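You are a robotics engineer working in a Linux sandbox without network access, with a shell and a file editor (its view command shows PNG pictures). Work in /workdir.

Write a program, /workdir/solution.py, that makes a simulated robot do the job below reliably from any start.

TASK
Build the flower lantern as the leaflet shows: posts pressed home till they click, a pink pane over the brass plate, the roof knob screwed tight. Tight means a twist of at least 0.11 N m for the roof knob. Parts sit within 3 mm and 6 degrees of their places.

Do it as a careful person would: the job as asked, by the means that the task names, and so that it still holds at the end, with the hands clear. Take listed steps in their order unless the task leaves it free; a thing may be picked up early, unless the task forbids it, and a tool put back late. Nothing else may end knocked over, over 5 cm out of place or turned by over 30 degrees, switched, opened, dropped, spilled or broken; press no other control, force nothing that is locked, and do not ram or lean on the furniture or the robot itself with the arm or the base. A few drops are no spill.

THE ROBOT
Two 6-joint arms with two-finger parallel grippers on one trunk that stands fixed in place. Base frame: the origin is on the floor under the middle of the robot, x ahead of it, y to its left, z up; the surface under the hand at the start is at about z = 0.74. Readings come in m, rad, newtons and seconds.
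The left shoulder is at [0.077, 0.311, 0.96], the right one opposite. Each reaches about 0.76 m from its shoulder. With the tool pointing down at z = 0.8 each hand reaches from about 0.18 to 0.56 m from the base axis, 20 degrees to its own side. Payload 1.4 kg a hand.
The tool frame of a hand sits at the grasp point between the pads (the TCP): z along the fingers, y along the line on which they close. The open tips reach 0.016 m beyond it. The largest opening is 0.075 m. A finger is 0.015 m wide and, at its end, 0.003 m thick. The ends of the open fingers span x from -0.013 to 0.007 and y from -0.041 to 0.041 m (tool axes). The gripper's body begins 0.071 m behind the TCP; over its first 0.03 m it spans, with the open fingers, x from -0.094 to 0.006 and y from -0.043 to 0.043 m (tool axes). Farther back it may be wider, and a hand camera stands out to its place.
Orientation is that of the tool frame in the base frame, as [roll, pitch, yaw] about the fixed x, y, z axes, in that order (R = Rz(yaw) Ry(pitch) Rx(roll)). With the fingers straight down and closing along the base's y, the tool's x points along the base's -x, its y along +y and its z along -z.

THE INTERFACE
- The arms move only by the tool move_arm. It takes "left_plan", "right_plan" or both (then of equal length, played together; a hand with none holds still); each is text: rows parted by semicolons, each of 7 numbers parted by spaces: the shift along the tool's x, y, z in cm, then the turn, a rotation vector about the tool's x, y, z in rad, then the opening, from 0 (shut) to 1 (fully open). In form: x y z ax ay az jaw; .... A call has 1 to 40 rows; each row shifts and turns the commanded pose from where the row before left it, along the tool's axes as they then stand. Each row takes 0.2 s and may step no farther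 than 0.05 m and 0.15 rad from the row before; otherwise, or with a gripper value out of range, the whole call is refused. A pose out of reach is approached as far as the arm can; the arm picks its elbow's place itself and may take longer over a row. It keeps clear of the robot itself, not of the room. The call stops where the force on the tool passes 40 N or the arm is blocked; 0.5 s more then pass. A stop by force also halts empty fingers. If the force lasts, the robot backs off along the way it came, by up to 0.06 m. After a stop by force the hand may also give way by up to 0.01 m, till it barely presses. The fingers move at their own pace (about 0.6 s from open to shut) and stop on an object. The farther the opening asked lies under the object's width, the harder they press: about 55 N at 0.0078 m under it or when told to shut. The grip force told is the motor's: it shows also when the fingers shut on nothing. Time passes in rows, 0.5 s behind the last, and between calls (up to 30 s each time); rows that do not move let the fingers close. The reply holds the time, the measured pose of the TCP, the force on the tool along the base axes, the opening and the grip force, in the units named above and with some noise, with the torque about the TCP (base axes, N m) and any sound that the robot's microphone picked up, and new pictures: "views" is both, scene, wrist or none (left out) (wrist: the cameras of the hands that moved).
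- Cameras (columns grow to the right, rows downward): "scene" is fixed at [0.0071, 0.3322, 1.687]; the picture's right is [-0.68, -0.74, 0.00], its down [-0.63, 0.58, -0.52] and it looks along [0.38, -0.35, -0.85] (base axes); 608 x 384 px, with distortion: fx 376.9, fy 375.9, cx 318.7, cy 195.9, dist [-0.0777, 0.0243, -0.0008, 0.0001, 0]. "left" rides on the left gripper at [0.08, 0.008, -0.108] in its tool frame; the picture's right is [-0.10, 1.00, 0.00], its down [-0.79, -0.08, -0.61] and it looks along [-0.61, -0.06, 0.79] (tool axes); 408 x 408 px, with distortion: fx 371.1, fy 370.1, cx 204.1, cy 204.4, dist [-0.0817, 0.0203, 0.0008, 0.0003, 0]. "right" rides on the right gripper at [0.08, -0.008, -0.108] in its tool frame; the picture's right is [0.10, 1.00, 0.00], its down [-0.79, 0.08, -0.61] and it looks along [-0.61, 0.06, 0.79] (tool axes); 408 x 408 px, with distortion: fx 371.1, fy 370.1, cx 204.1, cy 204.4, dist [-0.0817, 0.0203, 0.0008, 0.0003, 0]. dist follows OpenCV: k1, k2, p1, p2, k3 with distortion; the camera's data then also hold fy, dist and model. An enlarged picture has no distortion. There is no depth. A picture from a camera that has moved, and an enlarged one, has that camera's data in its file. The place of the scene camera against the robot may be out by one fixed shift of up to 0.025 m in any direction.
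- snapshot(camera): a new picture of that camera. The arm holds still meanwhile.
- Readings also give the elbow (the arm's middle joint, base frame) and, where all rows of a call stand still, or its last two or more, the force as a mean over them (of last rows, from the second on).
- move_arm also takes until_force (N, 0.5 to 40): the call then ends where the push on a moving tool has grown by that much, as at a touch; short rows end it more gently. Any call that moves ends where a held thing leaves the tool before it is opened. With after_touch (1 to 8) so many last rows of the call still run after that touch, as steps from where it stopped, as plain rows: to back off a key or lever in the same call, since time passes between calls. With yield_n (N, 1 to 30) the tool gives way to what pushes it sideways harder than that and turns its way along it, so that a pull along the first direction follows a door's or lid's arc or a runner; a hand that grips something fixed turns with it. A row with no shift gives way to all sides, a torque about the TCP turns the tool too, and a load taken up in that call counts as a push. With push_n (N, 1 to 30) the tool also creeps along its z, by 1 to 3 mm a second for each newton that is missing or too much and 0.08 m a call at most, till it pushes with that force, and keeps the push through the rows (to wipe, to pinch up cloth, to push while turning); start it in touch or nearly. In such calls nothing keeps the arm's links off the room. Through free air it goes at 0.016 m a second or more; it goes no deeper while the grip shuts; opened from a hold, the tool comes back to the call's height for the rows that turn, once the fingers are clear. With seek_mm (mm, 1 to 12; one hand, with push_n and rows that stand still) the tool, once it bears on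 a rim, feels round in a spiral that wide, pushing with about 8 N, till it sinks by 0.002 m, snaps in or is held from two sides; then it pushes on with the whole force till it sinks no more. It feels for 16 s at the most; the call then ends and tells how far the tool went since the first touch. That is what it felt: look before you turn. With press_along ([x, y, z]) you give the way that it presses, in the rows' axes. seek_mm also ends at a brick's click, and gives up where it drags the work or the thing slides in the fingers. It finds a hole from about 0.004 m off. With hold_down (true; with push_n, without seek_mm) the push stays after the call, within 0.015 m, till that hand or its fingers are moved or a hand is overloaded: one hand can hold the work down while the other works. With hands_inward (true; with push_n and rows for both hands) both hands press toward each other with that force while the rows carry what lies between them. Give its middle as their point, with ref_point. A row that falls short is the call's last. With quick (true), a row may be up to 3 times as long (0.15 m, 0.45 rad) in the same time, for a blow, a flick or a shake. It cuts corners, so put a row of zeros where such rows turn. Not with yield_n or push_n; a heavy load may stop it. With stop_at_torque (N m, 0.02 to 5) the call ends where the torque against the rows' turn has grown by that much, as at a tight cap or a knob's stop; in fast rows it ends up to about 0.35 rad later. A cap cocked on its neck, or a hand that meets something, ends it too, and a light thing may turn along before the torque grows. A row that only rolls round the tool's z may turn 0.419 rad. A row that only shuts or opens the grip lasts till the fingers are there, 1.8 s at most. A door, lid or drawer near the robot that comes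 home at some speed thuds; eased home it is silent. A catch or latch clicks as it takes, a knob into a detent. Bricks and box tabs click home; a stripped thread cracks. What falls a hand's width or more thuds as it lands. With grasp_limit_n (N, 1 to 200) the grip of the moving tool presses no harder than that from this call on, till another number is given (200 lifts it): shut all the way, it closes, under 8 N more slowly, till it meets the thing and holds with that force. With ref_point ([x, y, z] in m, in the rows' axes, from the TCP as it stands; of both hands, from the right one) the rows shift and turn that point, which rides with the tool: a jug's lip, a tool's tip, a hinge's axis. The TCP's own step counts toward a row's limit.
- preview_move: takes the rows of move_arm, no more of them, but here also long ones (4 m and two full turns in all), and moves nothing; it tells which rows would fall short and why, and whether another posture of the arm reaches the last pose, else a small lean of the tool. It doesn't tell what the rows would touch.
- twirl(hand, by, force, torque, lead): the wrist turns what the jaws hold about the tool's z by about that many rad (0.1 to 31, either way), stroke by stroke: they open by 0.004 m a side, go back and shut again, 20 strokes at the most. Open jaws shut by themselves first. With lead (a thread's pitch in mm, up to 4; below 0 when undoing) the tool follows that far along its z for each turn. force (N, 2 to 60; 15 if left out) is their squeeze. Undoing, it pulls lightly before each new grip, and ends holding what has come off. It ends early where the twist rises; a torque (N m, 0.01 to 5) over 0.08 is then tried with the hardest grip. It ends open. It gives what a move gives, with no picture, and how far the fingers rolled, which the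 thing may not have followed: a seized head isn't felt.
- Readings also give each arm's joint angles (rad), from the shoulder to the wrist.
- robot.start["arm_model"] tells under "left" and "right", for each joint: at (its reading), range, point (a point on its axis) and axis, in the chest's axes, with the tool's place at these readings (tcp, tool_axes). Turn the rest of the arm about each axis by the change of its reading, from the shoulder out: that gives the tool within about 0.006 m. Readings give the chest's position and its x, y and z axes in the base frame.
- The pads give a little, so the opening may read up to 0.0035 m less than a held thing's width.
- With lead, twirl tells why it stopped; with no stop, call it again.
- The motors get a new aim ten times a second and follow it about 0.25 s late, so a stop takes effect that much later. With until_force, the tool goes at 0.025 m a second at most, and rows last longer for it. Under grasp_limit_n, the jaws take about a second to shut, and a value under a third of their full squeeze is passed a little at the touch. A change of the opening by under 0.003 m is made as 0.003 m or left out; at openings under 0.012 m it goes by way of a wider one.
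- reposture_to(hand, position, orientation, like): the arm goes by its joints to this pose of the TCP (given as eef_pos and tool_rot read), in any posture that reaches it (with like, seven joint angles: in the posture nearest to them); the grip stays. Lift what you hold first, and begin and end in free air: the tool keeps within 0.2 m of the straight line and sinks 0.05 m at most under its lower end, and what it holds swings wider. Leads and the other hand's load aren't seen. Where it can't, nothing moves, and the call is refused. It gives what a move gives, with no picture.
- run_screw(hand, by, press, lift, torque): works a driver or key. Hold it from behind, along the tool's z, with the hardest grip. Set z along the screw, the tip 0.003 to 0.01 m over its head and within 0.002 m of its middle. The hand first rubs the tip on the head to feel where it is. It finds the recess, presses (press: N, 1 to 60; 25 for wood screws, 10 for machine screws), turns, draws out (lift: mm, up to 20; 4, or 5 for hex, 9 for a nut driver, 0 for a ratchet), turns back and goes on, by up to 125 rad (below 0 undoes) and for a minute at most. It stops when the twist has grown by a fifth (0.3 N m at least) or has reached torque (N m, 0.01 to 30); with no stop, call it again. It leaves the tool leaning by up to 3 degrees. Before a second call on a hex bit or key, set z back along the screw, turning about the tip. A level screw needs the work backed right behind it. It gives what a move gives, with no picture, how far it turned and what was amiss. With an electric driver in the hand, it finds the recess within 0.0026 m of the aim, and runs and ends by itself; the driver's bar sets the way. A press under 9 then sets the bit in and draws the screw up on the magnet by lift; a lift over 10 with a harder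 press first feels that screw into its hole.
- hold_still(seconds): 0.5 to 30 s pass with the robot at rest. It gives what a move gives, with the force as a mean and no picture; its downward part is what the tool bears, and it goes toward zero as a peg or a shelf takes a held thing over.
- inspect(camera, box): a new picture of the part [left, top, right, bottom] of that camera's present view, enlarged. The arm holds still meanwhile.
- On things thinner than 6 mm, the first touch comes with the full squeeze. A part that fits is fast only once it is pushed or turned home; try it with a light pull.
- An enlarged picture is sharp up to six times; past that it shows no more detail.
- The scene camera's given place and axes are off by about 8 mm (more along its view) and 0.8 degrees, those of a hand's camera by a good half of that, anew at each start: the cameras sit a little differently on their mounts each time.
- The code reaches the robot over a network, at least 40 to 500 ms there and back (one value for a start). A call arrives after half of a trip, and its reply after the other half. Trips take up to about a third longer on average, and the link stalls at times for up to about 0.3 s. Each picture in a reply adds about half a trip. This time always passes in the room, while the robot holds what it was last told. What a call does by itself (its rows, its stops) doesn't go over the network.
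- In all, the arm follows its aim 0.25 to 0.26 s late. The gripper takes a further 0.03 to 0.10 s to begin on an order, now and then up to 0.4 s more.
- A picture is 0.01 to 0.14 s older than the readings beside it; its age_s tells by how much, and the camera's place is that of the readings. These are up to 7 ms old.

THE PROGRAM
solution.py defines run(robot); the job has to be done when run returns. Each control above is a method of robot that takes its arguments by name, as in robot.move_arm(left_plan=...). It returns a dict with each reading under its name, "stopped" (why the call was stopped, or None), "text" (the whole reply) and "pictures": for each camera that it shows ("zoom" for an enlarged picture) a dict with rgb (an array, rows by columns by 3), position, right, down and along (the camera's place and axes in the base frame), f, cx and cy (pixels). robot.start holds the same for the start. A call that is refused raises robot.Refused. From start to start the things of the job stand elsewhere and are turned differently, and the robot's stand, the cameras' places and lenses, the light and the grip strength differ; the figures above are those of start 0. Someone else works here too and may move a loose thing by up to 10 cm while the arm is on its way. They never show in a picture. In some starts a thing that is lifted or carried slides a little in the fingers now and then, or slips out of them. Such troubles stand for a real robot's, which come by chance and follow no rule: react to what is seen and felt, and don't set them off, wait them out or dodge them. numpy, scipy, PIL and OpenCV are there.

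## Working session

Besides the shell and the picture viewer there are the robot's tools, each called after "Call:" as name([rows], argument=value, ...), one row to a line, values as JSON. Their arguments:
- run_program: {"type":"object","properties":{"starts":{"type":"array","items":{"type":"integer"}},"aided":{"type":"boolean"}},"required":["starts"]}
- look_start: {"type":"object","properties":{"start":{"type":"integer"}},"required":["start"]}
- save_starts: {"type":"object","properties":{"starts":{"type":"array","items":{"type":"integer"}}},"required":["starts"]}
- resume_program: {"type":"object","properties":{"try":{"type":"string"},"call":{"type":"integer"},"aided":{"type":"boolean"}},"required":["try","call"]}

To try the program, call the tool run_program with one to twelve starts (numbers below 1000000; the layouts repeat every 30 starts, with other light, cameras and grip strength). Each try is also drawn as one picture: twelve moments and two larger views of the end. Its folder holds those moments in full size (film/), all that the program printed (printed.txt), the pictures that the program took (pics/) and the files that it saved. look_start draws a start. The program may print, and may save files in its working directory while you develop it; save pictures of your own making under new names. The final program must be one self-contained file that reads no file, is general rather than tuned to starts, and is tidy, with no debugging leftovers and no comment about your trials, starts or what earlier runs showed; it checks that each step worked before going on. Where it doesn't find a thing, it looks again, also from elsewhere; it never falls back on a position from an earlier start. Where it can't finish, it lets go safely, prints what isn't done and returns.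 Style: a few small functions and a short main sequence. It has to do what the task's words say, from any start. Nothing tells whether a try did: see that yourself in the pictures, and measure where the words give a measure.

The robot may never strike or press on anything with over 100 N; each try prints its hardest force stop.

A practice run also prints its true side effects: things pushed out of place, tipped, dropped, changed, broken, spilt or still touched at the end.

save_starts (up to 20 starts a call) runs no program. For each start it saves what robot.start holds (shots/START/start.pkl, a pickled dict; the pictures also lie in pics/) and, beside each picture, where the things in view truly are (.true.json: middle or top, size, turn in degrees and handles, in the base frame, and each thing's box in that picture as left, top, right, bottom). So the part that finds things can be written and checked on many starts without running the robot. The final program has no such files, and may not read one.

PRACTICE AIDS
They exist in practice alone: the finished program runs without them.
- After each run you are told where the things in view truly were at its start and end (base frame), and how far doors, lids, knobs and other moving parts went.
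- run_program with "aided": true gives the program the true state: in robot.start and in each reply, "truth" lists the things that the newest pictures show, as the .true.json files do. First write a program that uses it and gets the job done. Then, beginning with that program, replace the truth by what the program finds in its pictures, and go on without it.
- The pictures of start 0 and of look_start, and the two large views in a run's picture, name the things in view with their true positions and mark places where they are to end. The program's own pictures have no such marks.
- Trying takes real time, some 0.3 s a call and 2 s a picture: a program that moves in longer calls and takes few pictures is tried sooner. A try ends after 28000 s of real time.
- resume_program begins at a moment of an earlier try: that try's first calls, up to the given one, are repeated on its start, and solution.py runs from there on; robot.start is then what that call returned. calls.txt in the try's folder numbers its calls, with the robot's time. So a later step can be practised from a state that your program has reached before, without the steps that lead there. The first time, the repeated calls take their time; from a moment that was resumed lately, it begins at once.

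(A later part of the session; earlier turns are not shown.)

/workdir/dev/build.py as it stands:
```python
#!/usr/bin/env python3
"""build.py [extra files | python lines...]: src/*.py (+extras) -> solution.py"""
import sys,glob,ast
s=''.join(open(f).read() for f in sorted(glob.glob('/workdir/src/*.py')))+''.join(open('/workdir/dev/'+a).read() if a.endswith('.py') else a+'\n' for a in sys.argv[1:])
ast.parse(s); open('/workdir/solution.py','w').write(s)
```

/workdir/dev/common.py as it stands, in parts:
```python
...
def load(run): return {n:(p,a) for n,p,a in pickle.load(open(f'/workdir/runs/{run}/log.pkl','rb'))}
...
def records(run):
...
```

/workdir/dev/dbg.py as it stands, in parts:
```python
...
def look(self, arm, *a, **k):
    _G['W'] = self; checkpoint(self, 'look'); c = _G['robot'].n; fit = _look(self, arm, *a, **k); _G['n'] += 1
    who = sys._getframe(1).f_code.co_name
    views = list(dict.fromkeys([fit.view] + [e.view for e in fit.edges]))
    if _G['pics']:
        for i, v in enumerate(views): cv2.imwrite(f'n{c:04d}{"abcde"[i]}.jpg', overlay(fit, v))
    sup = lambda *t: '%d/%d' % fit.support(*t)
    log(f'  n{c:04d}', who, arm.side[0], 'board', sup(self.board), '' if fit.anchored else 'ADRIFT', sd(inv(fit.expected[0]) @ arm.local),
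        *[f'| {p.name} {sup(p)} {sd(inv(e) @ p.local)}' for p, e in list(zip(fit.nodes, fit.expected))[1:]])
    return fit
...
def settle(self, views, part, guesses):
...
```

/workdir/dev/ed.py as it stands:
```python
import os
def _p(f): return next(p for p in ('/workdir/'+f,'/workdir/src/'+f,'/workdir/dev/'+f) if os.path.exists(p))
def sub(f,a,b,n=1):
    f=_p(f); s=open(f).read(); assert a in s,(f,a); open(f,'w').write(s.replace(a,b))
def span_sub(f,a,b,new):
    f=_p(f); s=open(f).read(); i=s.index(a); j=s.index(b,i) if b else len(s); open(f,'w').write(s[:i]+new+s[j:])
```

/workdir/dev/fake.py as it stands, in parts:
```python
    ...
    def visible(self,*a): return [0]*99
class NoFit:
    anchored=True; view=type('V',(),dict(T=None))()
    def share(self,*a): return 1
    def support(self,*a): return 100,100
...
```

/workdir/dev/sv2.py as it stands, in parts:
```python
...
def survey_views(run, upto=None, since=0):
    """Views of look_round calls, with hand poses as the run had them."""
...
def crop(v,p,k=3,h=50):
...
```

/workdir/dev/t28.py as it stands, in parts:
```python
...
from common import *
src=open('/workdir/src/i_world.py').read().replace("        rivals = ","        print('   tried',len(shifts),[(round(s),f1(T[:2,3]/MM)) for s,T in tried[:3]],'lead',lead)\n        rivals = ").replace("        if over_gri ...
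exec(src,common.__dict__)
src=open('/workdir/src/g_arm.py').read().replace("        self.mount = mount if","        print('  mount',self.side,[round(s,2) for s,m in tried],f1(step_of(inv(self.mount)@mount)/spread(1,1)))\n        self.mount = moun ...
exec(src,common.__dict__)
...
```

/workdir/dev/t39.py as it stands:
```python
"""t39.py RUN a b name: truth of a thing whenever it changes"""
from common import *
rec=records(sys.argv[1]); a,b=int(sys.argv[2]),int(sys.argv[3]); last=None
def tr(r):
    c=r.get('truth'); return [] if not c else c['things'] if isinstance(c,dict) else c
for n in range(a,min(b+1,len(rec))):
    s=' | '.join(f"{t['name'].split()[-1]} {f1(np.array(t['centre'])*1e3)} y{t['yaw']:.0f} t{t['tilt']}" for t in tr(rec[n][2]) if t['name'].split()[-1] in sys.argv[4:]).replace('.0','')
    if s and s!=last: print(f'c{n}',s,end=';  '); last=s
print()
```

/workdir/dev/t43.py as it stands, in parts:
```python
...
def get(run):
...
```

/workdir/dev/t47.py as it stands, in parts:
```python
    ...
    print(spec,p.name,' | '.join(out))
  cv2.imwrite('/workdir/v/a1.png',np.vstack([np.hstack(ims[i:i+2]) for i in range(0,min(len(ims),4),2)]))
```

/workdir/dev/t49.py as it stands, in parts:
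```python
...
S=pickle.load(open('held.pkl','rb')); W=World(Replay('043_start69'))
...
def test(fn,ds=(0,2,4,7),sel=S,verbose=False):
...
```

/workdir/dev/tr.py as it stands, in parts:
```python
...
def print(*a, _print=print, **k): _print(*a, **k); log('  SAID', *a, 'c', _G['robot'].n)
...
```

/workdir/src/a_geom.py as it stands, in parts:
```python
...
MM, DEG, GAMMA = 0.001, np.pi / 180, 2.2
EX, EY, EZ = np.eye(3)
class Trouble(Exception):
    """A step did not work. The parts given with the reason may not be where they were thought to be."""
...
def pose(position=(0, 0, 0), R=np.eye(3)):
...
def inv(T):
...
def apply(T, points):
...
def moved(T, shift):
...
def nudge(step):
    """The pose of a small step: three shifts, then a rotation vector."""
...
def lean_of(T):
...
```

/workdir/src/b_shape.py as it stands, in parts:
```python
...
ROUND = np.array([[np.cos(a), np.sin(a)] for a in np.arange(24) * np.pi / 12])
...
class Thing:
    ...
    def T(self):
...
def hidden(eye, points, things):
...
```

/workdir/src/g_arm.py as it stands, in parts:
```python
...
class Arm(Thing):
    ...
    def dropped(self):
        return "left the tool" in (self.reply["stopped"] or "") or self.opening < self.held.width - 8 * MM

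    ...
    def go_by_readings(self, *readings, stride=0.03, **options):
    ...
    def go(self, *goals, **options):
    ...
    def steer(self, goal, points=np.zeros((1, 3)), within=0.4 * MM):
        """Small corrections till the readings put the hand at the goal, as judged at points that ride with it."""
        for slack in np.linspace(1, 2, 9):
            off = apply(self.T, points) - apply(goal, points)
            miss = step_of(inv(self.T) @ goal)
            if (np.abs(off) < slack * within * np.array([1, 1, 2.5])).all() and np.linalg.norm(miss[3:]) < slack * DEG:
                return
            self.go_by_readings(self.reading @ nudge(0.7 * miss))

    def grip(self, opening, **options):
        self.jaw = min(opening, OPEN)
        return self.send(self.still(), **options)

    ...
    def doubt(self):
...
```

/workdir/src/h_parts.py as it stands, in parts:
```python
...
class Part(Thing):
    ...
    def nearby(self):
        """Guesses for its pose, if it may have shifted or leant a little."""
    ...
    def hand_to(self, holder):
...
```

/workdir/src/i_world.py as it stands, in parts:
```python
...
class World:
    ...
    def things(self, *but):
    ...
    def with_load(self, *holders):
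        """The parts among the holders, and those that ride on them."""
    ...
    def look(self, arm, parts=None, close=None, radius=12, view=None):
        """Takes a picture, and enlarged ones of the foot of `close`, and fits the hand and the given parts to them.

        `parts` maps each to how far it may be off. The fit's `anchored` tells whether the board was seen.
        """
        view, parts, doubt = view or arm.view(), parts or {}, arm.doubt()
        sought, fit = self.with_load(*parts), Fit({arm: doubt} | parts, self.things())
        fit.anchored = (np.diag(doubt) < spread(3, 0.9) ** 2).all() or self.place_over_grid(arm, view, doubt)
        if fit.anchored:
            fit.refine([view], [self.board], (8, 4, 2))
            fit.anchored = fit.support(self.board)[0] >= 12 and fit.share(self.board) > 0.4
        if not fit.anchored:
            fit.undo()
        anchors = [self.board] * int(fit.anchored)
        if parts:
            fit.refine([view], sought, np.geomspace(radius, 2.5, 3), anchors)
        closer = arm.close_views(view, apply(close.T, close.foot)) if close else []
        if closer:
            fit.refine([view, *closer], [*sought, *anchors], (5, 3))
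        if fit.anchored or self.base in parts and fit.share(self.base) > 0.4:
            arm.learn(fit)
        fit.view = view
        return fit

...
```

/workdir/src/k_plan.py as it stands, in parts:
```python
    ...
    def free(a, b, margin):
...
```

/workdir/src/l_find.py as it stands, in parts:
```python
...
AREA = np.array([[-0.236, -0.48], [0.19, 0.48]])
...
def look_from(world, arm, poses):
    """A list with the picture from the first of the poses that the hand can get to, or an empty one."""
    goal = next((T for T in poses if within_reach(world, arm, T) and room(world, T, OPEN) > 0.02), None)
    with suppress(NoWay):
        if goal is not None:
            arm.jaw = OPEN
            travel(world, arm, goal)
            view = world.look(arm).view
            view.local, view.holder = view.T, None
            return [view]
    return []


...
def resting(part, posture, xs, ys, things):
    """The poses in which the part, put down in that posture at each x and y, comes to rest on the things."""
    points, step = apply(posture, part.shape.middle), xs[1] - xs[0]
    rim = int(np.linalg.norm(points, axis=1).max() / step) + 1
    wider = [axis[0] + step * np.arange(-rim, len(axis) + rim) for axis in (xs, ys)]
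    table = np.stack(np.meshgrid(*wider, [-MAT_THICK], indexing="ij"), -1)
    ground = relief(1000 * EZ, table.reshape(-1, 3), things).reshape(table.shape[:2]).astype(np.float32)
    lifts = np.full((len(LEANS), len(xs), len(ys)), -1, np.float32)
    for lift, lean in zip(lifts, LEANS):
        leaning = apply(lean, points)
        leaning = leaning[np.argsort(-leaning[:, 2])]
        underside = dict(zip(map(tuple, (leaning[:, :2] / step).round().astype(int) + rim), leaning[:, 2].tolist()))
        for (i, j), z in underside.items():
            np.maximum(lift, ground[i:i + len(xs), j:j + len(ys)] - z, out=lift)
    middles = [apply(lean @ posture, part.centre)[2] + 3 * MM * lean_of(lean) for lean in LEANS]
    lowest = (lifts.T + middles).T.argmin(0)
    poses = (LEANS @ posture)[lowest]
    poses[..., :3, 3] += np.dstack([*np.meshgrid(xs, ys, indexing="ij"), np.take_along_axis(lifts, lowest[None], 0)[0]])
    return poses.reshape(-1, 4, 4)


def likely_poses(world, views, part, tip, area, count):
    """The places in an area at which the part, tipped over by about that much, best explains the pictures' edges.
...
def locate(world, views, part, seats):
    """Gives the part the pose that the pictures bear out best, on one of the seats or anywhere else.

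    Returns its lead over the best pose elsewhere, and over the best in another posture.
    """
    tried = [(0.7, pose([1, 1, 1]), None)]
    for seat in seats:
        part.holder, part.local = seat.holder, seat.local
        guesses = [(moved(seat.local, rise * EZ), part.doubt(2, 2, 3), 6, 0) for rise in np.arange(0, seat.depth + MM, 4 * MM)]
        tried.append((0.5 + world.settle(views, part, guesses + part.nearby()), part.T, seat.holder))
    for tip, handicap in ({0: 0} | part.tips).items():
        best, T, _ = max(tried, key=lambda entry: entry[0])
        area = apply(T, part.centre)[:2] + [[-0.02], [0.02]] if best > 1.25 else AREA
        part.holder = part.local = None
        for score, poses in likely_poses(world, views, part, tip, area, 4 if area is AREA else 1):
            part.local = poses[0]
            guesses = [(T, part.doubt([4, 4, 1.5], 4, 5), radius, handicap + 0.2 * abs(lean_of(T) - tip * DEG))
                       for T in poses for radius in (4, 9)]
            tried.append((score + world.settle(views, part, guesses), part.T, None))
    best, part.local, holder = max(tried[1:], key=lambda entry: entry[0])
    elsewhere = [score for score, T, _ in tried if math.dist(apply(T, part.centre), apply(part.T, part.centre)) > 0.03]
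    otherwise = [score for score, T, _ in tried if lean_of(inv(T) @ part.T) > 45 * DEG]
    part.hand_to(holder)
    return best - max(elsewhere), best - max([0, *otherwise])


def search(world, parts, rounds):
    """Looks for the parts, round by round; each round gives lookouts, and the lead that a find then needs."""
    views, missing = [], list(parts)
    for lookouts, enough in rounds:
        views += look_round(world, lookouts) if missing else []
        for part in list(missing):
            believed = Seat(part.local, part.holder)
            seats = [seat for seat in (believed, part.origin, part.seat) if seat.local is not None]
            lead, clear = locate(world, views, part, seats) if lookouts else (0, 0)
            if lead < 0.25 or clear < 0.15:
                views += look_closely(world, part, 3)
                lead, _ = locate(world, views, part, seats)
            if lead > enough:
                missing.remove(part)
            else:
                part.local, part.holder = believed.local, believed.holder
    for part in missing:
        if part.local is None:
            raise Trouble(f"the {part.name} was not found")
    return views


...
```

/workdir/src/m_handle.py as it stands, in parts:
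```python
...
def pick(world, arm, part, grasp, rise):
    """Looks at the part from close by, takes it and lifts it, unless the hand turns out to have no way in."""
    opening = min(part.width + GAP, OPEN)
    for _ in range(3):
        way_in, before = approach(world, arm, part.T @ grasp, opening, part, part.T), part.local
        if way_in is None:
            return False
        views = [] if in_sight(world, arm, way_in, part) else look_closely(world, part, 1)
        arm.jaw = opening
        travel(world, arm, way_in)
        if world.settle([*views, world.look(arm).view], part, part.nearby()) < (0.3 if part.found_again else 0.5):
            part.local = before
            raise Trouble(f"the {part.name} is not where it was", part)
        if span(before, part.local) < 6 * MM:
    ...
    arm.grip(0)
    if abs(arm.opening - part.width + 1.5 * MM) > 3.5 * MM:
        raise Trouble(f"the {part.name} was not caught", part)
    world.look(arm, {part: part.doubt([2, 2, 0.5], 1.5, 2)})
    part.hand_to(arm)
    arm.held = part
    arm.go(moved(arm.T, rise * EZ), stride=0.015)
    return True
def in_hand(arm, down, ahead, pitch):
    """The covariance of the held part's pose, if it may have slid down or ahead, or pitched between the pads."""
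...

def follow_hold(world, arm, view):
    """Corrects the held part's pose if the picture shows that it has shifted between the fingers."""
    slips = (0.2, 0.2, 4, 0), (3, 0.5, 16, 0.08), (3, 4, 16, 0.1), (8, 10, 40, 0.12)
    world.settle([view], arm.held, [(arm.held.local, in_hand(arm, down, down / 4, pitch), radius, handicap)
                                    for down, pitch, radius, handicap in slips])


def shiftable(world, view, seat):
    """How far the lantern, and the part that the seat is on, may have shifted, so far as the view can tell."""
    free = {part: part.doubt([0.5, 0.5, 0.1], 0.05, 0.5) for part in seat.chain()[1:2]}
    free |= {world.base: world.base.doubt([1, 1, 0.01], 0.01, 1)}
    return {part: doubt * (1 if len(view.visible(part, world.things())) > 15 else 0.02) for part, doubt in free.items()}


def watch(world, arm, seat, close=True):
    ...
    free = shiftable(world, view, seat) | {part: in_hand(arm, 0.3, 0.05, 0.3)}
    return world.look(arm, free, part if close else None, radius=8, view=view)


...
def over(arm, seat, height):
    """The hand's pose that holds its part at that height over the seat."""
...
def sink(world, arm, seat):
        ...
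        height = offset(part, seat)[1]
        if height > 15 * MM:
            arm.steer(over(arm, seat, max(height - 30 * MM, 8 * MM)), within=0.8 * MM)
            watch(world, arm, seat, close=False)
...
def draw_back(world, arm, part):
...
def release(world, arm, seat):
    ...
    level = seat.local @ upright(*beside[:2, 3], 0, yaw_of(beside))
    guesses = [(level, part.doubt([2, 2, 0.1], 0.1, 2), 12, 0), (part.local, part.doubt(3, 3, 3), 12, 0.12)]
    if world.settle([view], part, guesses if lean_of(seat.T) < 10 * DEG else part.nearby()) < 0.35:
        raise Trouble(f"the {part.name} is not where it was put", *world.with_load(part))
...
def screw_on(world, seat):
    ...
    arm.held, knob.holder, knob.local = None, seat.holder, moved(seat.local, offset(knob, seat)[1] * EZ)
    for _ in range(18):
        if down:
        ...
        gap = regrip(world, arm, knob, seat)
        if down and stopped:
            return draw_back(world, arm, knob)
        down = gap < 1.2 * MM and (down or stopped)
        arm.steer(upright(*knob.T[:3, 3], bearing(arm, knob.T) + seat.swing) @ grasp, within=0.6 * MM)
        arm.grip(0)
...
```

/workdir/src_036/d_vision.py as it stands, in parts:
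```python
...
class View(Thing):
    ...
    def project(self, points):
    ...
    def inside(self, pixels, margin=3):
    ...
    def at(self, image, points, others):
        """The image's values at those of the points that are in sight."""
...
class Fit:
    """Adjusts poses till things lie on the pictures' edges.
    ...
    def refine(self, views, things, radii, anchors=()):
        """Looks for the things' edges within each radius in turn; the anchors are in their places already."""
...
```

```bash
cd /workdir/dev; ./around 043_start73 "SAID Try" 5 4; python3 t39.py 043_start73 0 60 cup; echo; ./around 043_start65 "SAID Try" 8 6; echo;  ./around 043_start63 "SAID Trying again, as the knob" 5 6;  python3 t39.py 043_start63 0 800 knob | cut -c1-700
```

```text
##### cup and candle c 40 cpu 148 real 641
== cup c 40 t 76.3
  chose right  tilt 10.0 -.8,-1.4,25.0 headings 60.0,30.0
  n0041 pick r board 137/158  2.1,-.7,-.6,.3,.3,0
  settled cup .45 2.1,3.7,-.3,-.7,-.8,.1
  SAID Trying again, as the cup is not where it was. c 42
  FIND ['cup'] c 42
  located cup lead .45 .32 3 on None -213.7,-23.8,6.0 lean 12.5 yaw 0
##### cup and candle c 50 cpu 154 real 682
== cup c 50 t 126.2
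c0 cup 279,-124,754 y175 t12;  c57 cup 279,-124,771 y175 t12;  c58 cup 495,-99,799 y145 t0;  c60 cup 492,-100,793 y145 t0;  

  n0187 release r board 239/241  .4,-.5,.1,0,.1,.1 | base 66/79 0,.3,0,0,0,.4
  settled post .92 -1.0,-.1,1.2,-.1,-.6,-.1
== post c 187 t 298.8
  chose left  tilt 20.0 -3.1,0,73.4 headings 0,-90.3
  n0189 pick l board 108/113  -.3,-.8,-.4,.2,-.1,-.1
  settled post .90 -.3,-.3,.1,.2,-.3,-.2
  n0193 pick l board 82/93  .6,-1.4,-.8,.2,0,.1 | post 47/70 -.7,-.1,.1,1.0,-.3,.5
  picked True .0192 -1.0,.2,0,1.1,.3,.1
  SAID Trying again, as the left arm found no free way. c 195
##### posts c 195 cpu 138 real 881
== post c 195 t 313.9
  FINAL post -.1,.4,0,0,0,-.1
== post c 195 t 313.9
  chose left  tilt 19.7 -2.1,.2,73.8 headings -.2,-.8
  n0197 watch l board 191/191  .2,.7,.2,-.2,.2,.1 | base 30/39 -.2,.1,0,0,0,-.2 | post 63/90 .1,0,.1,0,0,0

  FINAL roof .6,.3,0,0,0,.3
##### knob c 773 cpu 179 real 1871
  chose right  tilt 0 0,0,28.0 headings 30.2,119.9
  n0774 pick r board 139/144  -.9,-1.2,-.2,.1,-.1,.2
  settled knob .26 .3,9.3,0,-.2,.1,0
  SAID Trying again, as the knob is not where it was. c 775
  FIND ['knob'] c 775
  located knob lead .63 .23 3 on None -33.7,45.0,13.7 lean .7 yaw 0
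##### knob c 784 cpu 185 real 1896
  chose left REST tilt 40.0 -1.5,5.6,26.8 headings -75.0,-45.0
  n0785 pick l board 283/304  -.8,-.9,-.1,0,0,0
  settled knob .74 0,-.1,-.2,-.2,.1,0
c0 knob 353,-245,762 y142 t0;  c107 knob 353,-244,762 y142 t0;  c109 knob 351,-245,779 y142 t0;  c110 knob 367,29,772 y173 t1;  c112 knob 366,28,765 y173 t1;  c113 knob 368,30,765 y173 t0;  c114 knob 369,31,762 y173 t0;  c251 knob 369,30,762 y173 t0;  c774 knob 423,9,762 y-179 t0;  c775 knob 427,7,762 y-179 t0;  c776 knob 459,-5,762 y-178 t0;  c793 knob 459,-5,779 y-178 t0;  c794 knob 367,52,770 y-149 t2;  c796 knob 368,50,769 y-149 t1;  c797 knob 372,47,762 y-149 t0;  c798 knob 373,46,762 y-149 t0;  c799 knob 375,45,762 y-149 t0;  c800 knob 376,44,762 y-149 t0;  
```

```bash
cd /workdir/dev; ./around 043_start77 "SAID Trying again, as the roof" 6 5; python3 t39.py 043_start77 0 700 roof | cut -c1-500; ./lg 043_start77 '##### knob' 200 | grep -v "look_from\|regrip\|watch" | sed 's/; the commanded.*//' | awk '/rolled/{printf "%s ",$0; next} {print}' | sed 's/  */ /g' | cut -c1-130
```

```text
  settled frame .78 0,-.1,.5,0,-.2,.1
  FINAL frame 0,-.2,0,0,0,.1
== roof c 567 t 823.8
  chose right  tilt 10.0 -1.6,0,61.0 headings -7.7,.2
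  n0569 pick r board 108/142  .1,.5,.1,-.1,0,0
  settled roof .22 3.6,.3,-.1,-.6,-1.4,-2.0
  SAID Trying again, as the roof is not where it was. c 570
  FIND ['roof'] c 570
  located roof lead .29 1.18 3 on None -99.1,-195.4,31.0 lean 0 yaw -7.4
  located roof lead .33 1.20 17 on None -99.1,-195.4,31.0 lean 0 yaw -7.4
##### frame and roof c 608 cpu 196 real 1648
== frame c 608 t 900.9
c0 roof 352,-309,783 y-98 t0;  c569 roof 344,-246,783 y-97 t0;  c613 roof 344,-245,783 y-97 t0;  c615 roof 344,-245,801 y-97 t0;  c616 roof 315,-77,927 y-90 t0;  c618 roof 317,-77,923 y-90 t0;  c619 roof 318,-76,922 y-90 t0;  c620 roof 319,-76,920 y-90 t0;  c622 roof 320,-77,920 y-90 t0;  c623 roof 319,-78,920 y-90 t0;  c626 roof 319,-77,919 y-90 t0;  c629 roof 319,-77,912 y-90 t0;  c631 roof 319,-77,911 y-90 t0;  c675 roof 319,-77,911 y-91 t0;  c684 roof 319,-77,911 y-93 t0;  c691 roof 320,-76,
##### knob c 635 cpu 199 real 1711
 chose left REST tilt 30.0 -1.2,4.3,27.4 headings -60.0,-60.0
 n0637 pick l board 265/297 -.2,.5,-.1,-.1,0,-.1
 settled knob .59 .3,-.1,-.2,0,-.3,0
 n0642 pick l board 171/184 -.2,-.8,0,.1,0,.1 | knob 16/37 -.1,-.7,0,.5,-.3,0
 picked True .0262 -.3,.2,-.5,.5,-.7,-.1
 pushed 5 .3,-.3,3.4,-.6,-.2,0 .2,-.1,-3.6
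 pushed 5 .4,-.3,3.3,-.6,-.2,0 .9,-.6,-3.3
 pushed 5 .4,-.5,2.8,-.4,-.1,0 -.1,.2,-3.0
 pushed 5 .3,-.5,3.5,-.5,-.1,0 .9,-.5,-4.5
 pushed 8 -.1,-.9,2.6,-.6,-.1,0 0,.2,-3.2
 pushed 8 -.2,-.9,2.4,-.6,0,0 -.7,0,-.6
 sunk -.2,-.9,2.4,-.6,0,0 -.7,0,-.6
 n0656 release l board 289/364 .1,-.2,0,0,.1,0 | base 75/91 .5,-.5,0,0,0,.4
 settled knob .68 .2,1.1,-2.4,.6,0,0
 chose right tilt 0 0,0,28.0 headings 150.2,135.4
 n0658 pick r board 94/94 -1.7,-.1,.1,0,-.2,-.1
 settled knob .90 .3,-.5,-.1,0,.3,0
 n0664 pick r board 76/76 0,.1,.6,0,-.1,0 | knob 10/25 -.3,-.1,0,0,-.1,0
 picked True .027 1.1,0,.6,0,0,0
 aligned .1,.6,11.4,.1,.1,0 -3.8,-2.5,-1.0
 pushed 5 20.3,-217.7,195.5,0,0,0 1.8,4.1,8.7
 entered -.1,0,6.0,.1,-.1,0 1.8,4.1,8.7
 rolled -191.2 False [-.09, -.05, .1] 2.7,1.0,7.1 gap 5.6 roof 89.1 base -123.4,-27.8,0,0,0,.1
 rolled -190.2 False [.1, -.15, .06] 3.7,1.7,3.0 gap 5.2 roof 87.2 base -123.4,-27.7,0,0,0,.1
 rolled -190.0 False [-.01, -.15, .06] 1.7,.8,3.7 gap 4.6 roof 87.3 base -123.4,-27.7,0,0,0,.1
 rolled -190.3 False [-.25, .16, .04] 3.8,3.5,4.5 gap 4.1 roof 87.5 base -123.4,-27.7,0,0,0,.1
 rolled -189.9 False [.15, -.18, .06] .5,-.7,2.8 gap 3.6 roof 87.3 base -123.4,-27.7,0,0,0,.1
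 rolled -189.9 False [-.05, .09, .05] 4.0,3.4,.2 gap 3.0 roof 87.1 base -123.4,-27.7,0,0,0,.1
 rolled -189.9 False [-.08, .02, .03] 1.5,1.0,.6 gap 2.5 roof 87.4 base -123.4,-27.7,0,0,0,.1
 rolled -189.7 False [.12, -.06, .03] 3.2,1.9,1.4 gap 2.0 roof 87.1 base -123.4,-27.7,0,0,0,.1
 rolled -189.9 False [-.22, .15, .06] 4.9,2.9,4.8 gap 1.5 roof 87.3 base -123.4,-27.7,0,0,0,.1
 c741 move_arm {'stop_at_torque': .14} stopped in row 33 (right hand): the torque grew by the amount asked
 rolled -190.1 True [-.01, .03, -.07] -4.1,-3.1,-3.9 gap 1.0 roof 92.9 base -123.4,-27.8,0,0,0,.1
 rolled -30.0 False [-.04, .05, .08] -3.9,-3.6,-.4 gap .9 roof 89.1 base -123.4,-27.8,0,0,0,.1
 rolled -30.0 False [-.03, .11, .05] -3.3,-4.5,.3 gap .9 roof 89.0 base -123.4,-27.7,0,0,0,.1
 rolled -30.0 False [-.03, -.04, .06] -3.8,-4.3,.2 gap .9 roof 88.9 base -123.4,-27.7,0,0,0,.1
 rolled -30.0 False [-.04, .01, .06] -4.0,-1.6,0 gap .8 roof 88.6 base -123.4,-27.7,0,0,0,.1
 rolled -30.0 False [.01, .11, .05] -4.2,-3.3,.3 gap .7 roof 88.6 base -123.4,-27.7,0,0,0,.1
 rolled -30.0 False [.06, -.12, .01] -1.6,-1.5,.3 gap .6 roof 88.9 base -123.4,-27.7,0,0,0,.1
 rolled -30.0 False [-.03, -.09, .05] -4.4,-3.8,0 gap .5 roof 88.9 base -123.4,-27.7,0,0,0,.1
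 rolled -30.0 False [-.03, .01, .04] -3.3,-3.7,-.8 gap .4 roof 88.8 base -123.4,-27.7,0,0,0,.1
 SAID Trying again, as the knob is not tight. c 814
 FIND ['knob'] c 814
 located knob lead .76 .85 3 on roof -124.7,-26.1,204.0 lean .4 yaw -1.0
##### knob c 822 cpu 214 real 2357
 chose right tilt 0 0,0,28.0 headings -61.0,134.0
 n0823 pick r board 161/165 -.1,-.1,-.1,.1,-.1,.2
 settled knob .95 -.1,.1,0,.3,0,0
 n0827 pick r board 144/144 .1,0,0,0,0,-.1 | knob 22/25 -.2,-.6,0,0,-.3,0
 picked True .0262 .1,-.2,-1.0,-.5,0,-.3
 c830 move_arm {'stop_at_torque': .14} stopped in row 15 (right hand): the torque grew by the amount asked
 rolled -190.4 True [-.04, .02, .02] 1.8,1.7,1.6 gap .1 roof 89.0 base -123.4,-27.7,0,0,0,.1
 c837 move_arm {'stop_at_torque': .21} stopped in row 10 (right hand): the torque grew by the amount asked
 rolled -30.0 True [.12, -.08, .03] 2.8,1.8,2.0 gap .1 roof 88.2 base -123.4,-27.7,0,0,0,.1
 SAID The lantern is built. c 841
END c 843 cpu 216 real 2412
```

```bash
cd /workdir/dev; cat sv2.py | cut -c1-200; cat t43.py | cut -c1-220; for f in ../runs/0{35,36,42,43}*/log.txt; do grep "gap" $f | tail -1 | awk '{printf "%s ",$2}'; done; python3 - <<'E'
from common import *
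rec=records('043_start69')
for r in rec[::-1]:
    c=r[2].get('truth')
    if c:
        ts=c['things'] if isinstance(c,dict) else c
        k=[t for t in ts if 'knob' in t['name']]
        if k: print(k, [x for x in c if x!='things'] if isinstance(c,dict) else ''); break
E
```

```text
from common import *
def survey_views(run, upto=None, since=0):
    """Views of look_round calls, with hand poses as the run had them."""
    run=os.path.basename(glob.glob(f'/workdir/runs/{run}*')[0]); R=Replay(run); W=World(R); views=[]
    calls=[int(l.split()[0][1:]) for l in open(f'/workdir/runs/{run}/log.txt') if (' look_round ' in l or ' look_from ' in l) and l.startswith('  n')]
    sts={n:s for n,t,s in read_states(run) if t=='look'}
    for n in calls:
        if n<since or upto and n>upto: continue
        load_state(W,sts[n]); R.n=n
        for a in W.arms: a.read([r[2] for r in R.rec[:n+1] if 'left_opening' in r[2]][-1])
        arm=W.arms[R.rec[n+1][1]['camera']=='right']; v=W.look(arm).view; v.local,v.holder=v.T,None; v.n=n; views.append(v)
    return W,R,views
def truth_at(R,n,W=None):
    out={}
    for r in R.rec[:n+1]:
        t=r[2].get('truth'); t=t['things'] if isinstance(t,dict) else t
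        for x in t or []: out[x['name'].split()[-1]]=x
    return out
def crop(v,p,k=3,h=50):
    u,w=v.project(np.array(p)).astype(int); im=cv2.copyMakeBorder(gam(v.rgb)[...,::-1],200,200,200,200,0)
    return cv2.resize(im[w+200-h:w+200+h,u+200-h:u+200+h],None,fx=k,fy=k,interpolation=cv2.INTER_CUBIC)
# locate on recorded surveys
from sv2 import *
import common, sv
_s=World.settle
def settle(self,views,part,g):
    s=_s(self,views,part,g); err=np.linalg.norm(apply(part.T,[0,0,part.shape.middle[:,2].max()/2])[:2]-at[:2])/MM
    a=sc.pop(0) if sc else 0
    out.append((a+s,f'{a:.2f}+{s:.2f}'+(f'*{err:.0f}/{lean_of(part.T)/DEG:.0f}' if err<25 else f'@{f1(apply(part.T,part.centre)/MM)}' if V else ''))); return s
V=len(sys.argv)==2
World.settle=settle
_l=common.likely_poses
def lp(*a):
    r=_l(*a); sc.extend(s for s,T in r); return r
common.likely_poses=lp
from lay import layout
def get(run):
    if run[:3]<'035':
        W,views,n,tr=sv.load_survey(run); return W,views[:14],tr
    W,R,views=survey_views(run,upto=37); W=World(R); tr=truth_at(R,37); off=np.r_[tr['base']['centre'][:2],.748]
    for t in tr.values(): t['at']=np.array(t['centre'])-off
    return W,views,tr
for run in sys.argv[1:]:
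    W,views,tr=get(run); t0=time.time(); line=run[-3:]
    for part in (W.roof,W.frame,W.candle,W.cup,W.knob):
        at=tr[part.name]['at']; out=[]; sc=[]; s,cl=locate(W,views,part,[]); out.sort(reverse=True)
        good=[o for a,o in out if '*' in o]; bad=[o for a,o in out if '*' not in o]
        ok='*' in out[0][1] and abs(lean_of(part.T)/DEG-(tr[part.name].get('tilt') or 0))<6
        if V or not ok or s<.3 or cl<.15: line+=f"\n   {'' if ok else 'WRONG '}{part.name} t{tr[part.name].get('tilt')} {s:.2f} {cl:.2f} {' '.join(good[:4])} | {' '.join(bad[:2])}".replace('0.','.')
        else: line+=f' {part.name[:3]} {s:.2f}'
    print(line,f'{time.time()-t0:.0f}s',flush=True)
0.0 0.1 0.0 0.2 0.3 0.3 0.0 -0.1 -0.3 -0.0 0.2 -0.1 0.1 0.1 [{'name': 'roof knob', 'centre': [0.319, -0.05, 0.952], 'size': [0.028, 0.028, 0.028], 'yaw': -3.0, 'tilt': 0, 'foot_top_z': [0.938, 0.966]}] 
```

```bash
cd /workdir/dev; cat > t53.py <<'E'
from sv2 import *
W,R,views=survey_views('043_start88',upto=69); p=np.array([-193,51,22])*MM; ims=[]
for v in views:
    px=v.project(p)
    if v.inside(px,-15):
        im=crop(v,p,2,60); h=hidden(v.T[:3,3],p[None],v.hand)[0]
        cv2.putText(im,f'{v.n} {int(px[0])},{int(px[1])} {"H" if h else ""}',(3,14),0,.5,(0,255,255),1); ims.append(im)
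print(len(views),len(ims))
while len(ims)%5: ims.append(ims[0]*0)
cv2.imwrite('/workdir/v/a1.png',np.vstack([np.hstack(ims[i:i+5]) for i in range(0,len(ims),5)]))
E
python3 t53.py
```

```text
29 9
```

View /workdir/v/a1.png

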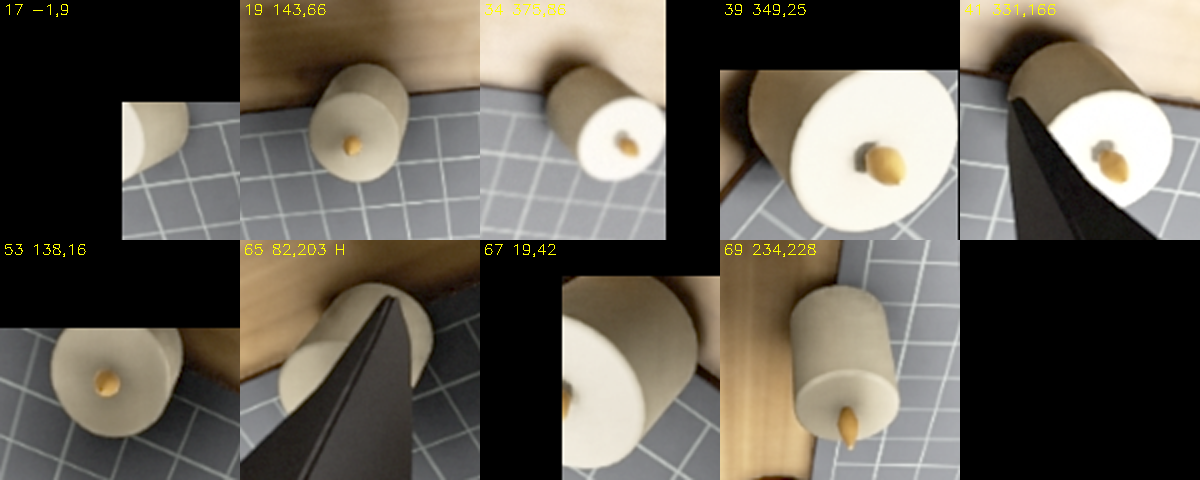

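```bash
cd /workdir/dev; python3 - <<'E'
from ed import *
sub('l_find.py','''    lowest = (lifts.T + middles).T.argmin(0)
''','''    lowest = (lifts.T + middles).T.argmin(0) * (ground[rim:-rim, rim:-rim] < lifts[0] - MM)
''')
sub('l_find.py','''comes to rest on the things."""''','''comes to rest on the things.

    It stays level where its middle is borne, and elsewhere leans so that its middle comes lowest.
    """''')
# grip
sub('m_handle.py','''    if abs(arm.opening - part.width + 1.5 * MM) > 3.5 * MM:
        raise Trouble(f"the {part.name} was not caught", part)
    world.look(arm, {part: part.doubt([2, 2, 0.5], 1.5, 2)})
    part.hand_to(arm)
    arm.held = part
''','''    if abs(arm.opening - part.width + 1.2 * MM) > min(3.5 * MM, 0.4 * part.width):
        raise Trouble(f"the {part.name} was not caught", part)
    view, arm.held = world.look(arm).view, part
    part.hand_to(arm)
    centred = moved(part.local, -(part.local @ grasp)[1, 3] * EY)
    world.settle([view], part, [(centred, in_hand(arm, 0.7, 1.5, 1), 8, 0)])
''')
sub('g_arm.py','self.opening < self.held.width - 8 * MM','self.opening < 0.6 * self.held.width')
span_sub('m_handle.py','def follow_hold','def shiftable','''def follow_hold(world, arm, view):
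    """Corrects the held part's pose if the picture shows that it has slid or pitched between the fingers."""
    part, before, tried = arm.held, arm.held.local, []
    slides = [(slide, 1, 0.3, (5, 2.5), 6.5) for slide in (-4, -2, 2, 4, 6, 8, 10)]
    for slide, down, pitch, radii, handicap in [(0, 0.3, 0.2, (4, 2.5), 0), *slides, (0, 3, 4, (16, 6, 2.5), 18),
                                                (0, 8, 10, (40, 10, 2.5), 20)]:
        part.local = moved(before, -slide * MM * arm.T[2, :3])
        fit = Fit({part: in_hand(arm, down, down / 4, pitch)}, world.things()).refine([view], world.with_load(part), radii)
        hits, sought = fit.support(*world.with_load(part))
        tried.append((2 * hits - sought - handicap, part.local))
    part.local = max(tried, key=lambda entry: entry[0])[1]


''')
sub('m_handle.py','''    return world.look(arm, free, part if close else None, radius=8, view=view)
''','''    fit, base = world.look(arm, free, part if close else None, radius=8, view=view), world.base
    if close and seat.holder is base:
        shifts = [(moved(base.local, 1.5 * MM * np.r_[way, 0]), free[base], 3, 0.03) for way in ROUND[::4]]
        world.settle(fit.views, base, [(base.local, free[base], 3, 0), *shifts])
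    return fit
''')
sub('i_world.py','''        fit.view = view
''','''        fit.views = [view, *closer]
''')
sub('m_handle.py','world.settle([*views, world.look(arm).view], part','world.settle(views + world.look(arm).views, part')
sub('m_handle.py','''    view, arm.held = world.look(arm).view, part
''','''    views, arm.held = world.look(arm).views, part
''')
sub('m_handle.py','world.settle([view], part, [(centred','world.settle(views, part, [(centred')
sub('l_find.py','view = world.look(arm).view\n','view, = world.look(arm).views\n')
sub('m_handle.py','''    guesses = [(level, part.doubt([2, 2, 0.1], 0.1, 2), 12, 0), (part.local, part.doubt(3, 3, 3), 12, 0.12)]
''','''    proud = 1 if part in world.posts else 0.1
    guesses = [(level, part.doubt([2, 2, proud], 0.1, 2), 12, 0), (part.local, part.doubt(3, 3, 3), 12, 0.12)]
''')
# knob
sub('m_handle.py','''        if down and stopped:
            return draw_back(world, arm, knob)
        down = gap < 1.2 * MM and (down or stopped)
''','''        if down and stopped and gap < 0.7 * MM:
            return draw_back(world, arm, knob)
        down = stopped and gap < 1.2 * MM
''')
sub('m_handle.py','for _ in range(18):','for _ in range(22):')
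# jams
sub('g_arm.py','''        """Small corrections till the readings put the hand at the goal, as judged at points that ride with it."""
''','''        """Small corrections till the hand is at the goal, as judged at points that ride with it, or meets something."""
''')
sub('g_arm.py','''            self.go_by_readings(self.reading @ nudge(0.7 * miss))
''','''            if self.go_by_readings(self.reading @ nudge(0.7 * miss)) or self.force[2] > 12:
                return
''')
sub('m_handle.py','''        if height > 15 * MM:
            arm.steer(''','''        if height > 15 * MM and arm.force[2] > 12:
            arm.go(over(arm, seat, seat.depth + 8 * MM), stride=0.012)
            raise Trouble(f"the {part.name} jammed on its way down", world.base, part)
        elif height > 15 * MM:
            arm.steer(''')
E
grep -n "\.view\b" ../src/*.py *.py | grep -v "e\.view\|edges\.view\|self\.view\|arm\.view()" | grep -v "^t[0-9]\|^x[0-9]"
sed -i 's/views = list(dict.fromkeys(\[fit.view\] + \[e.view for e in fit.edges\]))/views = fit.views/' dbg.py; sed -i 's/W.look(arm).view;/W.look(arm).views[0];/' sv2.py
python3 t43.py 043_start88 043_start73 043_start63 > /tmp/o1 & python3 t49.py > /tmp/o2; python3 t43.py 043_start77 043_start82 >> /tmp/o2; wait; cat /tmp/o1 /tmp/o2 | cut -c1-200
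```

```text
fake.py:47:    for a in W.arms: a.view=NoView
resid.py:10:        fit.refine([fit.view],[part],(5,),[W.board]); ims.append(draw(fit,fit.view,2))
sv2.py:11:        arm=W.arms[R.rec[n+1][1]['camera']=='right']; v=W.look(arm).view; v.local,v.holder=v.T,None; v.n=n; views.append(v)
t88 roo 0.33 fra 0.72 can 0.66 cup 0.71
   WRONG knob t0 .49 .08 .69+.50*2/88 .57+.54*3/1 .28+.79*0/1 .63+.41*6/179 | .20+.28 .18+.28 147s
t73 roo 0.40 fra 0.86 can 0.81
   WRONG cup t12 .47 .17 .65+.59*1/3 .66+.41*1/176 .34+.26*4/90 | .40+.38 .31+.46 kno 0.73 179s
t63 roo 0.37 fra 0.75 can 0.39 cup 0.73 kno 0.80 102s
cup     0: 12/0/0 | 2: 12/0/0 | 4: 12/0/0 | 7: 12/0/0
post    0: 40/0/2 | 2: 33/8/1 | 4: 35/2/5 | 7: 31/8/3
pane    0: 37/0/1 | 2: 10/27/1 | 4: 19/16/3 | 7: 30/3/5
frame   0: 8/0/0 | 2: 8/0/0 | 4: 8/0/0 | 7: 8/0/0
knob    0: 6/0/0 | 2: 6/0/0 | 4: 6/0/0 | 7: 6/0/0
candle  0: 6/0/0 | 2: 6/0/0 | 4: 6/0/0 | 7: 6/0/0
roof    0: 8/0/0 | 2: 8/0/0 | 4: 8/0/0 | 7: 8/0/0
t 59
t77 roo 0.43 fra 0.65 can 0.55 cup 0.55 kno 0.76 131s
t82 roo 0.41 fra 0.71 can 1.00 cup 0.32 kno 0.91 194s
```

```bash
cd /workdir/dev; cat > t54.py <<'E'
from t49 import *
test(follow_hold,ds=(0,),sel=S[int(sys.argv[1])::2],verbose=True)
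E
python3 t54.py 0 > /tmp/o1 & python3 t54.py 1 > /tmp/o2; wait; cat /tmp/o1 /tmp/o2 | grep "^  "; python3 - <<'E'
import pickle
for s in pickle.load(open('held.pkl','rb')):
    if (s['run'],s['n']) in [('043_start82',274),('043_start73',153),('043_start73',462),('036_start62',303)]: print(s['run'],s['n'],s['e'].round(1),round(s['tilt'],1))
E
```

```text
    035_start66 388 pane 0 [-0.09 -0.08  3.98] 0.1
    043_start109 149 post 0 [ 0.01 -0.08  1.92] 0.1
    043_start69 222 post 0 [0.01 0.01 3.96] 0.0
    043_start73 462 pane 0 [-0.08 -0.09  3.79] 0.1
036_start62 303 [-0.  -0.1 -1.3] 0.7
043_start73 153 [-0.5 -0.8 -0.2] -0.4
043_start73 462 [-0.8 -1.2  1. ] 0.9
043_start82 274 [ 0.  -0.8  0.7] -0.2
```

```bash
cd /workdir/dev; python3 - <<'E'
from ed import *
sub('m_handle.py','for slide in (-4, -2, 2, 4, 6, 8, 10)]','for slide in (2, 4, 6, 8, 10)]')
span_sub('l_find.py','    tried = [(0.7, pose([1, 1, 1]), None)]','def search','''    def apart(T, other):
        return math.dist(apply(T, part.centre), apply(other, part.centre))

    tried = [(0.7, 0, pose([1, 1, 1]), None)]
    for seat in seats:
        part.holder, part.local = seat.holder, seat.local
        guesses = [(moved(seat.local, rise * EZ), part.doubt(2, 2, 3), 6, 0) for rise in np.arange(0, seat.depth + MM, 4 * MM)]
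        tried.append((0.5, world.settle(views, part, guesses + part.nearby()), part.T, seat.holder))
    for tip, handicap in ({0: 0} | part.tips).items():
        rough, fine, T, _ = max(tried, key=lambda entry: sum(entry[:2]))
        area = apply(T, part.centre)[:2] + [[-0.02], [0.02]] if rough + fine > 1.25 else AREA
        part.holder = part.local = None
        for rough, poses in likely_poses(world, views, part, tip, area, 4 if area is AREA else 1):
            part.local = poses[0]
            guesses = [(T, part.doubt([4, 4, 1.5], 4, 5), radius, handicap + 0.2 * abs(lean_of(T) - tip * DEG))
                       for T in poses for radius in (4, 9)]
            tried.append((rough, world.settle(views, part, guesses), part.T, None))
    rated = [(fine + max(rough for rough, _, other, _ in tried if apart(T, other) < 0.015), T, holder)
             for _, fine, T, holder in tried]
    best, part.local, holder = max(rated[1:], key=lambda entry: entry[0])
    elsewhere = [score for score, T, _ in rated if apart(T, part.T) > 0.03]
    otherwise = [score for score, T, _ in rated if lean_of(inv(T) @ part.T) > 45 * DEG]
    part.hand_to(holder)
    return best - max(elsewhere), best - max([0, *otherwise])


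''')
sub('t43.py',"ok='*' in out[0][1] and abs(","ok=np.linalg.norm(apply(part.T,[0,0,part.shape.middle[:,2].max()/2])[:2]-at[:2])<.01 and abs(")
sub('t43.py',"else: line+=f' {part.name[:3]} {s:.2f}'","else: line+=f' {part.name[:3]} {s:.2f}/{cl:.2f}'")
sub('t43.py',"for part in (W.roof,W.frame,W.candle,W.cup,W.knob):","for part in (W.roof,W.frame,W.candle,W.cup,W.knob):\n        if part.name not in tr: continue")
E
python3 t43.py 043_start88 042_start100 043_start62 > /tmp/o1 & python3 t43.py 043_start65 043_start109 043_start72 > /tmp/o2; wait; cat /tmp/o1 /tmp/o2 | cut -c1-200
```

```text
t88 roo 0.33/1.03 fra 0.72/1.42 can 0.66/0.88 cup 0.72/0.29 kno 0.78/0.29 159s
100 roo 0.47/1.17 fra 0.86/1.56 can 0.61/0.45 cup 0.78/0.28
   knob t180 .73 .10 .60+.72*0/179 .65+.62*5/1 .70+.41*4/91 .26+.48*13/2 | .21+.32 131s
t62 roo 0.50/1.20 fra 0.71/1.46 can 1.11/0.61 cup 0.85/0.21 kno 0.89/0.35 116s
t65 roo 0.40/1.10 fra 0.71/1.45 can 0.71/0.56 cup 0.62/0.21 kno 0.75/0.26 146s
109 roo 0.36/1.06 fra 0.76/1.46
   candle t90 .46 .08 .70+.81*0/90 .71+.73*17/90 .52+.62*16/90 .56+.35*8/85 | .53+.54 .45+.55 cup 0.74/0.28 kno 0.90/0.48 215s
t72 roo 0.59/1.29 fra 0.87/1.57 can 0.88/0.55 cup 0.81/0.23 kno 0.97/0.35 88s
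```

```bash
cd /workdir/dev; python3 - <<'E'
from ed import *
span_sub('g_arm.py','            if (np.abs(off) < slack * within','    def grip','''            there = (np.abs(off) < slack * within * np.array([1, 1, 2.5])).all() and np.linalg.norm(miss[3:]) < slack * DEG
            bearing_down = self.force[2] > 12 and off[:, 2].mean() > 0
            if there or bearing_down or self.go_by_readings(self.reading @ nudge(0.7 * miss)):
                return

''')
E
sed -n '/def steer/,/def grip/p' ../src/g_arm.py; grep -n "look\b\|\.views\|\.view" fake.py | head; sh all.sh t18.py 2>&1 | tail -32 | cut -c1-150 | awk '{printf "%s | ", substr($0,1,60)}' | cut -c1-1500
```

```text
    def steer(self, goal, points=np.zeros((1, 3)), within=0.4 * MM):
        """Small corrections till the hand is at the goal, as judged at points that ride with it, or meets something."""
        for slack in np.linspace(1, 2, 9):
            off = apply(self.T, points) - apply(goal, points)
            miss = step_of(inv(self.T) @ goal)
            there = (np.abs(off) < slack * within * np.array([1, 1, 2.5])).all() and np.linalg.norm(miss[3:]) < slack * DEG
            bearing_down = self.force[2] > 12 and off[:, 2].mean() > 0
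            if there or bearing_down or self.go_by_readings(self.reading @ nudge(0.7 * miss)):
                return

    def grip(self, opening, **options):
44:    def look(arm,parts=None,*a,**k):
46:    W.look=look; common.postures=lambda *a: []; W.settle=lambda views,part,guesses: (setattr(part,'local',guesses[0][0]),1)[1]
47:    for a in W.arms: a.view=NoView
    set_down(world, carry(world, part, seat, rise), seat) |                     ~~~~~^^^^^^^^^^^^^^^^^^^^^^^^^ |   File "/workdir/src/m_handle.py", line 196, in carry |     if arm.held or pick(world, arm, part, grasp, rise): |                    ~~~~^^^^^^^^^^^^^^^^^^^^^^^^^^^^^^^ |   File "/workdir/dev/fake.py", line 50, in pick |     def pick(world,arm,part,*a,**k): arm.robot.width=part.wi |                                                              |   File "/workdir/src/m_handle.py", line 18, in pick |     if world.settle(views + world.look(arm).views, part, par |                             ^^^^^^^^^^^^^^^^^^^^^ | AttributeError: 'NoFit' object has no attribute 'views'. Did | 1 cup:r50Traceback (most recent call last): |   File "/workdir/dev/t18.py", line 12, in <module> |     for f in list(STEPS.values())[1:]: f(W) |                                        ~^^^ |   File "/workdir/src/n_job.py", line 15, in fit_cup_and_cand |     put_in(world, world.cup, Seat(upright(0, 0, DECK), world |     ~~~~~~^^^^^^^^^^^^^^^^^^^^^^^^^^^^^^^^^^^^^^^^^^^^^^^^^^ |   File "/workdir/src/m_handle.py", line 278, in put_in |     set_down(world, carry(world, part, seat, rise), seat) |                     ~~~~~^^^^^^^^^^^^^^^^^^^^^^^^^ |   File "/workdir/src/m_handle.py", line 196, in carry |     if arm.held or pick(world, arm, part, grasp, rise): |                    ~~~~^^^^^^^^^^^^^^^^^^^^^^^^^^^^^^^ |   File "/workdir/dev/fake.py",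 line 50, in pick |     def pick(world,arm,part,*a,**k): 
```

```bash
cd /workdir/dev; sed -n 30,60p fake.py | cut -c1-260
```

```text
def fake_world(s):
    L=layout(s); ps=[t['centre'] for t in L if 'post' in t['name']]; pn=[t['centre'] for t in L if 'pane' in t['name']]
    bx=ps[0][0]-.06; by=min(p[1] for p in ps)-.15 if len(ps)==4 else max(p[1] for p in pn)+.152
    R=Fake(); W=World(R); R.W=W; off=np.array([bx,by,.748])
    for a in W.arms: a.calibration.board=pose(-off); a.read(R.s); a.located=True; a.go_by_readings(a.home)
    default=dict(cup=(-.1,.1),candle=(-.1,-.1),knob=(-.16,0))
    if s==2: default=dict(candle=(-.177,.051),knob=(-.212,-.196))
    for p in W.loose[1:]:
        ts=[t for t in L if t['name'].split()[-1]==p.name]
        c,yaw=(np.array(ts[0]['centre'])-off,ts[0]['yaw']) if ts else (None,0)
        if s==2 and p.name in default: c=default[p.name]
        if c is None:
            c=[q for q in ((-.1,.1),(-.1,-.1),(-.16,0),(-.17,.1),(-.1,0)) if vacant(W,q,.035)][0]
        p.local=at_rest(p.shape,upright(c[0],c[1],0,yaw*DEG))
    def look(arm,parts=None,*a,**k):
        return NoFit()
    W.look=look; common.postures=lambda *a: []; W.settle=lambda views,part,guesses: (setattr(part,'local',guesses[0][0]),1)[1]
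    for a in W.arms: a.view=NoView
    return W,R
_pick=common.pick
def pick(world,arm,part,*a,**k): arm.robot.width=part.width; return _pick(world,arm,part,*a,**k)
common.pick=pick
_watch=common.watch
def watch(world,arm,seat,*a,**k): arm.robot.seat=seat; return _watch(world,arm,seat,*a,**k)
common.watch=watch
```

```bash
cd /workdir/dev; grep -n "class NoFit" -A4 fake.py | cut -c1-200; sed -i 's/^class NoFit:/class NoFit:\n    views=[]/' fake.py; echo "common.follow_hold=lambda *a: None" >> fake.py; sh all.sh t18.py 2>&1 | tail -32 | awk '{printf "%s | ", substr($0,1,3) substr($0,length($0)-25)}' | cut -c1-1300;  ./build.py dbg.py tr.py x7.py
```

```text
26:class NoFit:
27-    anchored=True; view=type('V',(),dict(T=None))()
28-    def share(self,*a): return 1
29-    def support(self,*a): return 100,100
30-def fake_world(s):
3 c0,-84.3 281 2073 0.000 19s | 5 c0,-84.3 291 2152 0.000 31s | 7 c0,-13.9 271 2034 0.000 13s | 9 ck (most recent call last): |   F.py", line 12, in <module> |    (STEPS.values())[1:]: f(W) |                          ~^^^ |   Fine 25, in bring_base_near |    ay_knob_ready(world, site) |    ~~~~~~~~~~~~~^^^^^^^^^^^^^ |   Fline 11, in lay_knob_ready |    b, site - [0, 0.2], suits) |    ^^^^^^^^^^^^^^^^^^^^^^^^^^ |   Fy", line 290, in set_aside |    (world, part, seat), seat) |      ~~~~~^^^^^^^^^^^^^^^^^^^ |   Fle.py", line 196, in carry |    , arm, part, grasp, rise): |    ^^^^^^^^^^^^^^^^^^^^^^^^^^ |   Ffake.py", line 51, in pick |    ick(world,arm,part,*a,**k) |    ~~~^^^^^^^^^^^^^^^^^^^^^^^ |   Fndle.py", line 15, in pick |    ok_closely(world, part, 1) |    ~~~~~~~~~~^^^^^^^^^^^^^^^^ |   F, line 66, in look_closely |    ght(world, arm, T, part))) |    ^^^^^^^^^^^^^^^^^^^^^^^^^^ |   Fpy", line 34, in look_from |    w, = world.look(arm).views |        ^^^^^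 | Valunpack (expected 1, got 0) | 
```

```bash
cd /workdir/dev; sed -i "s/^    views=\[\]/    views=[type('V',(),dict(T=None))()]/" fake.py
./build.py dbg.py tr.py x7.py; rm -rf ../src_044; cp -r ../src ../src_044; df -h /workdir | tail -1
```

```text
/dev/vda        252G  5.5G   76G   7% /
```

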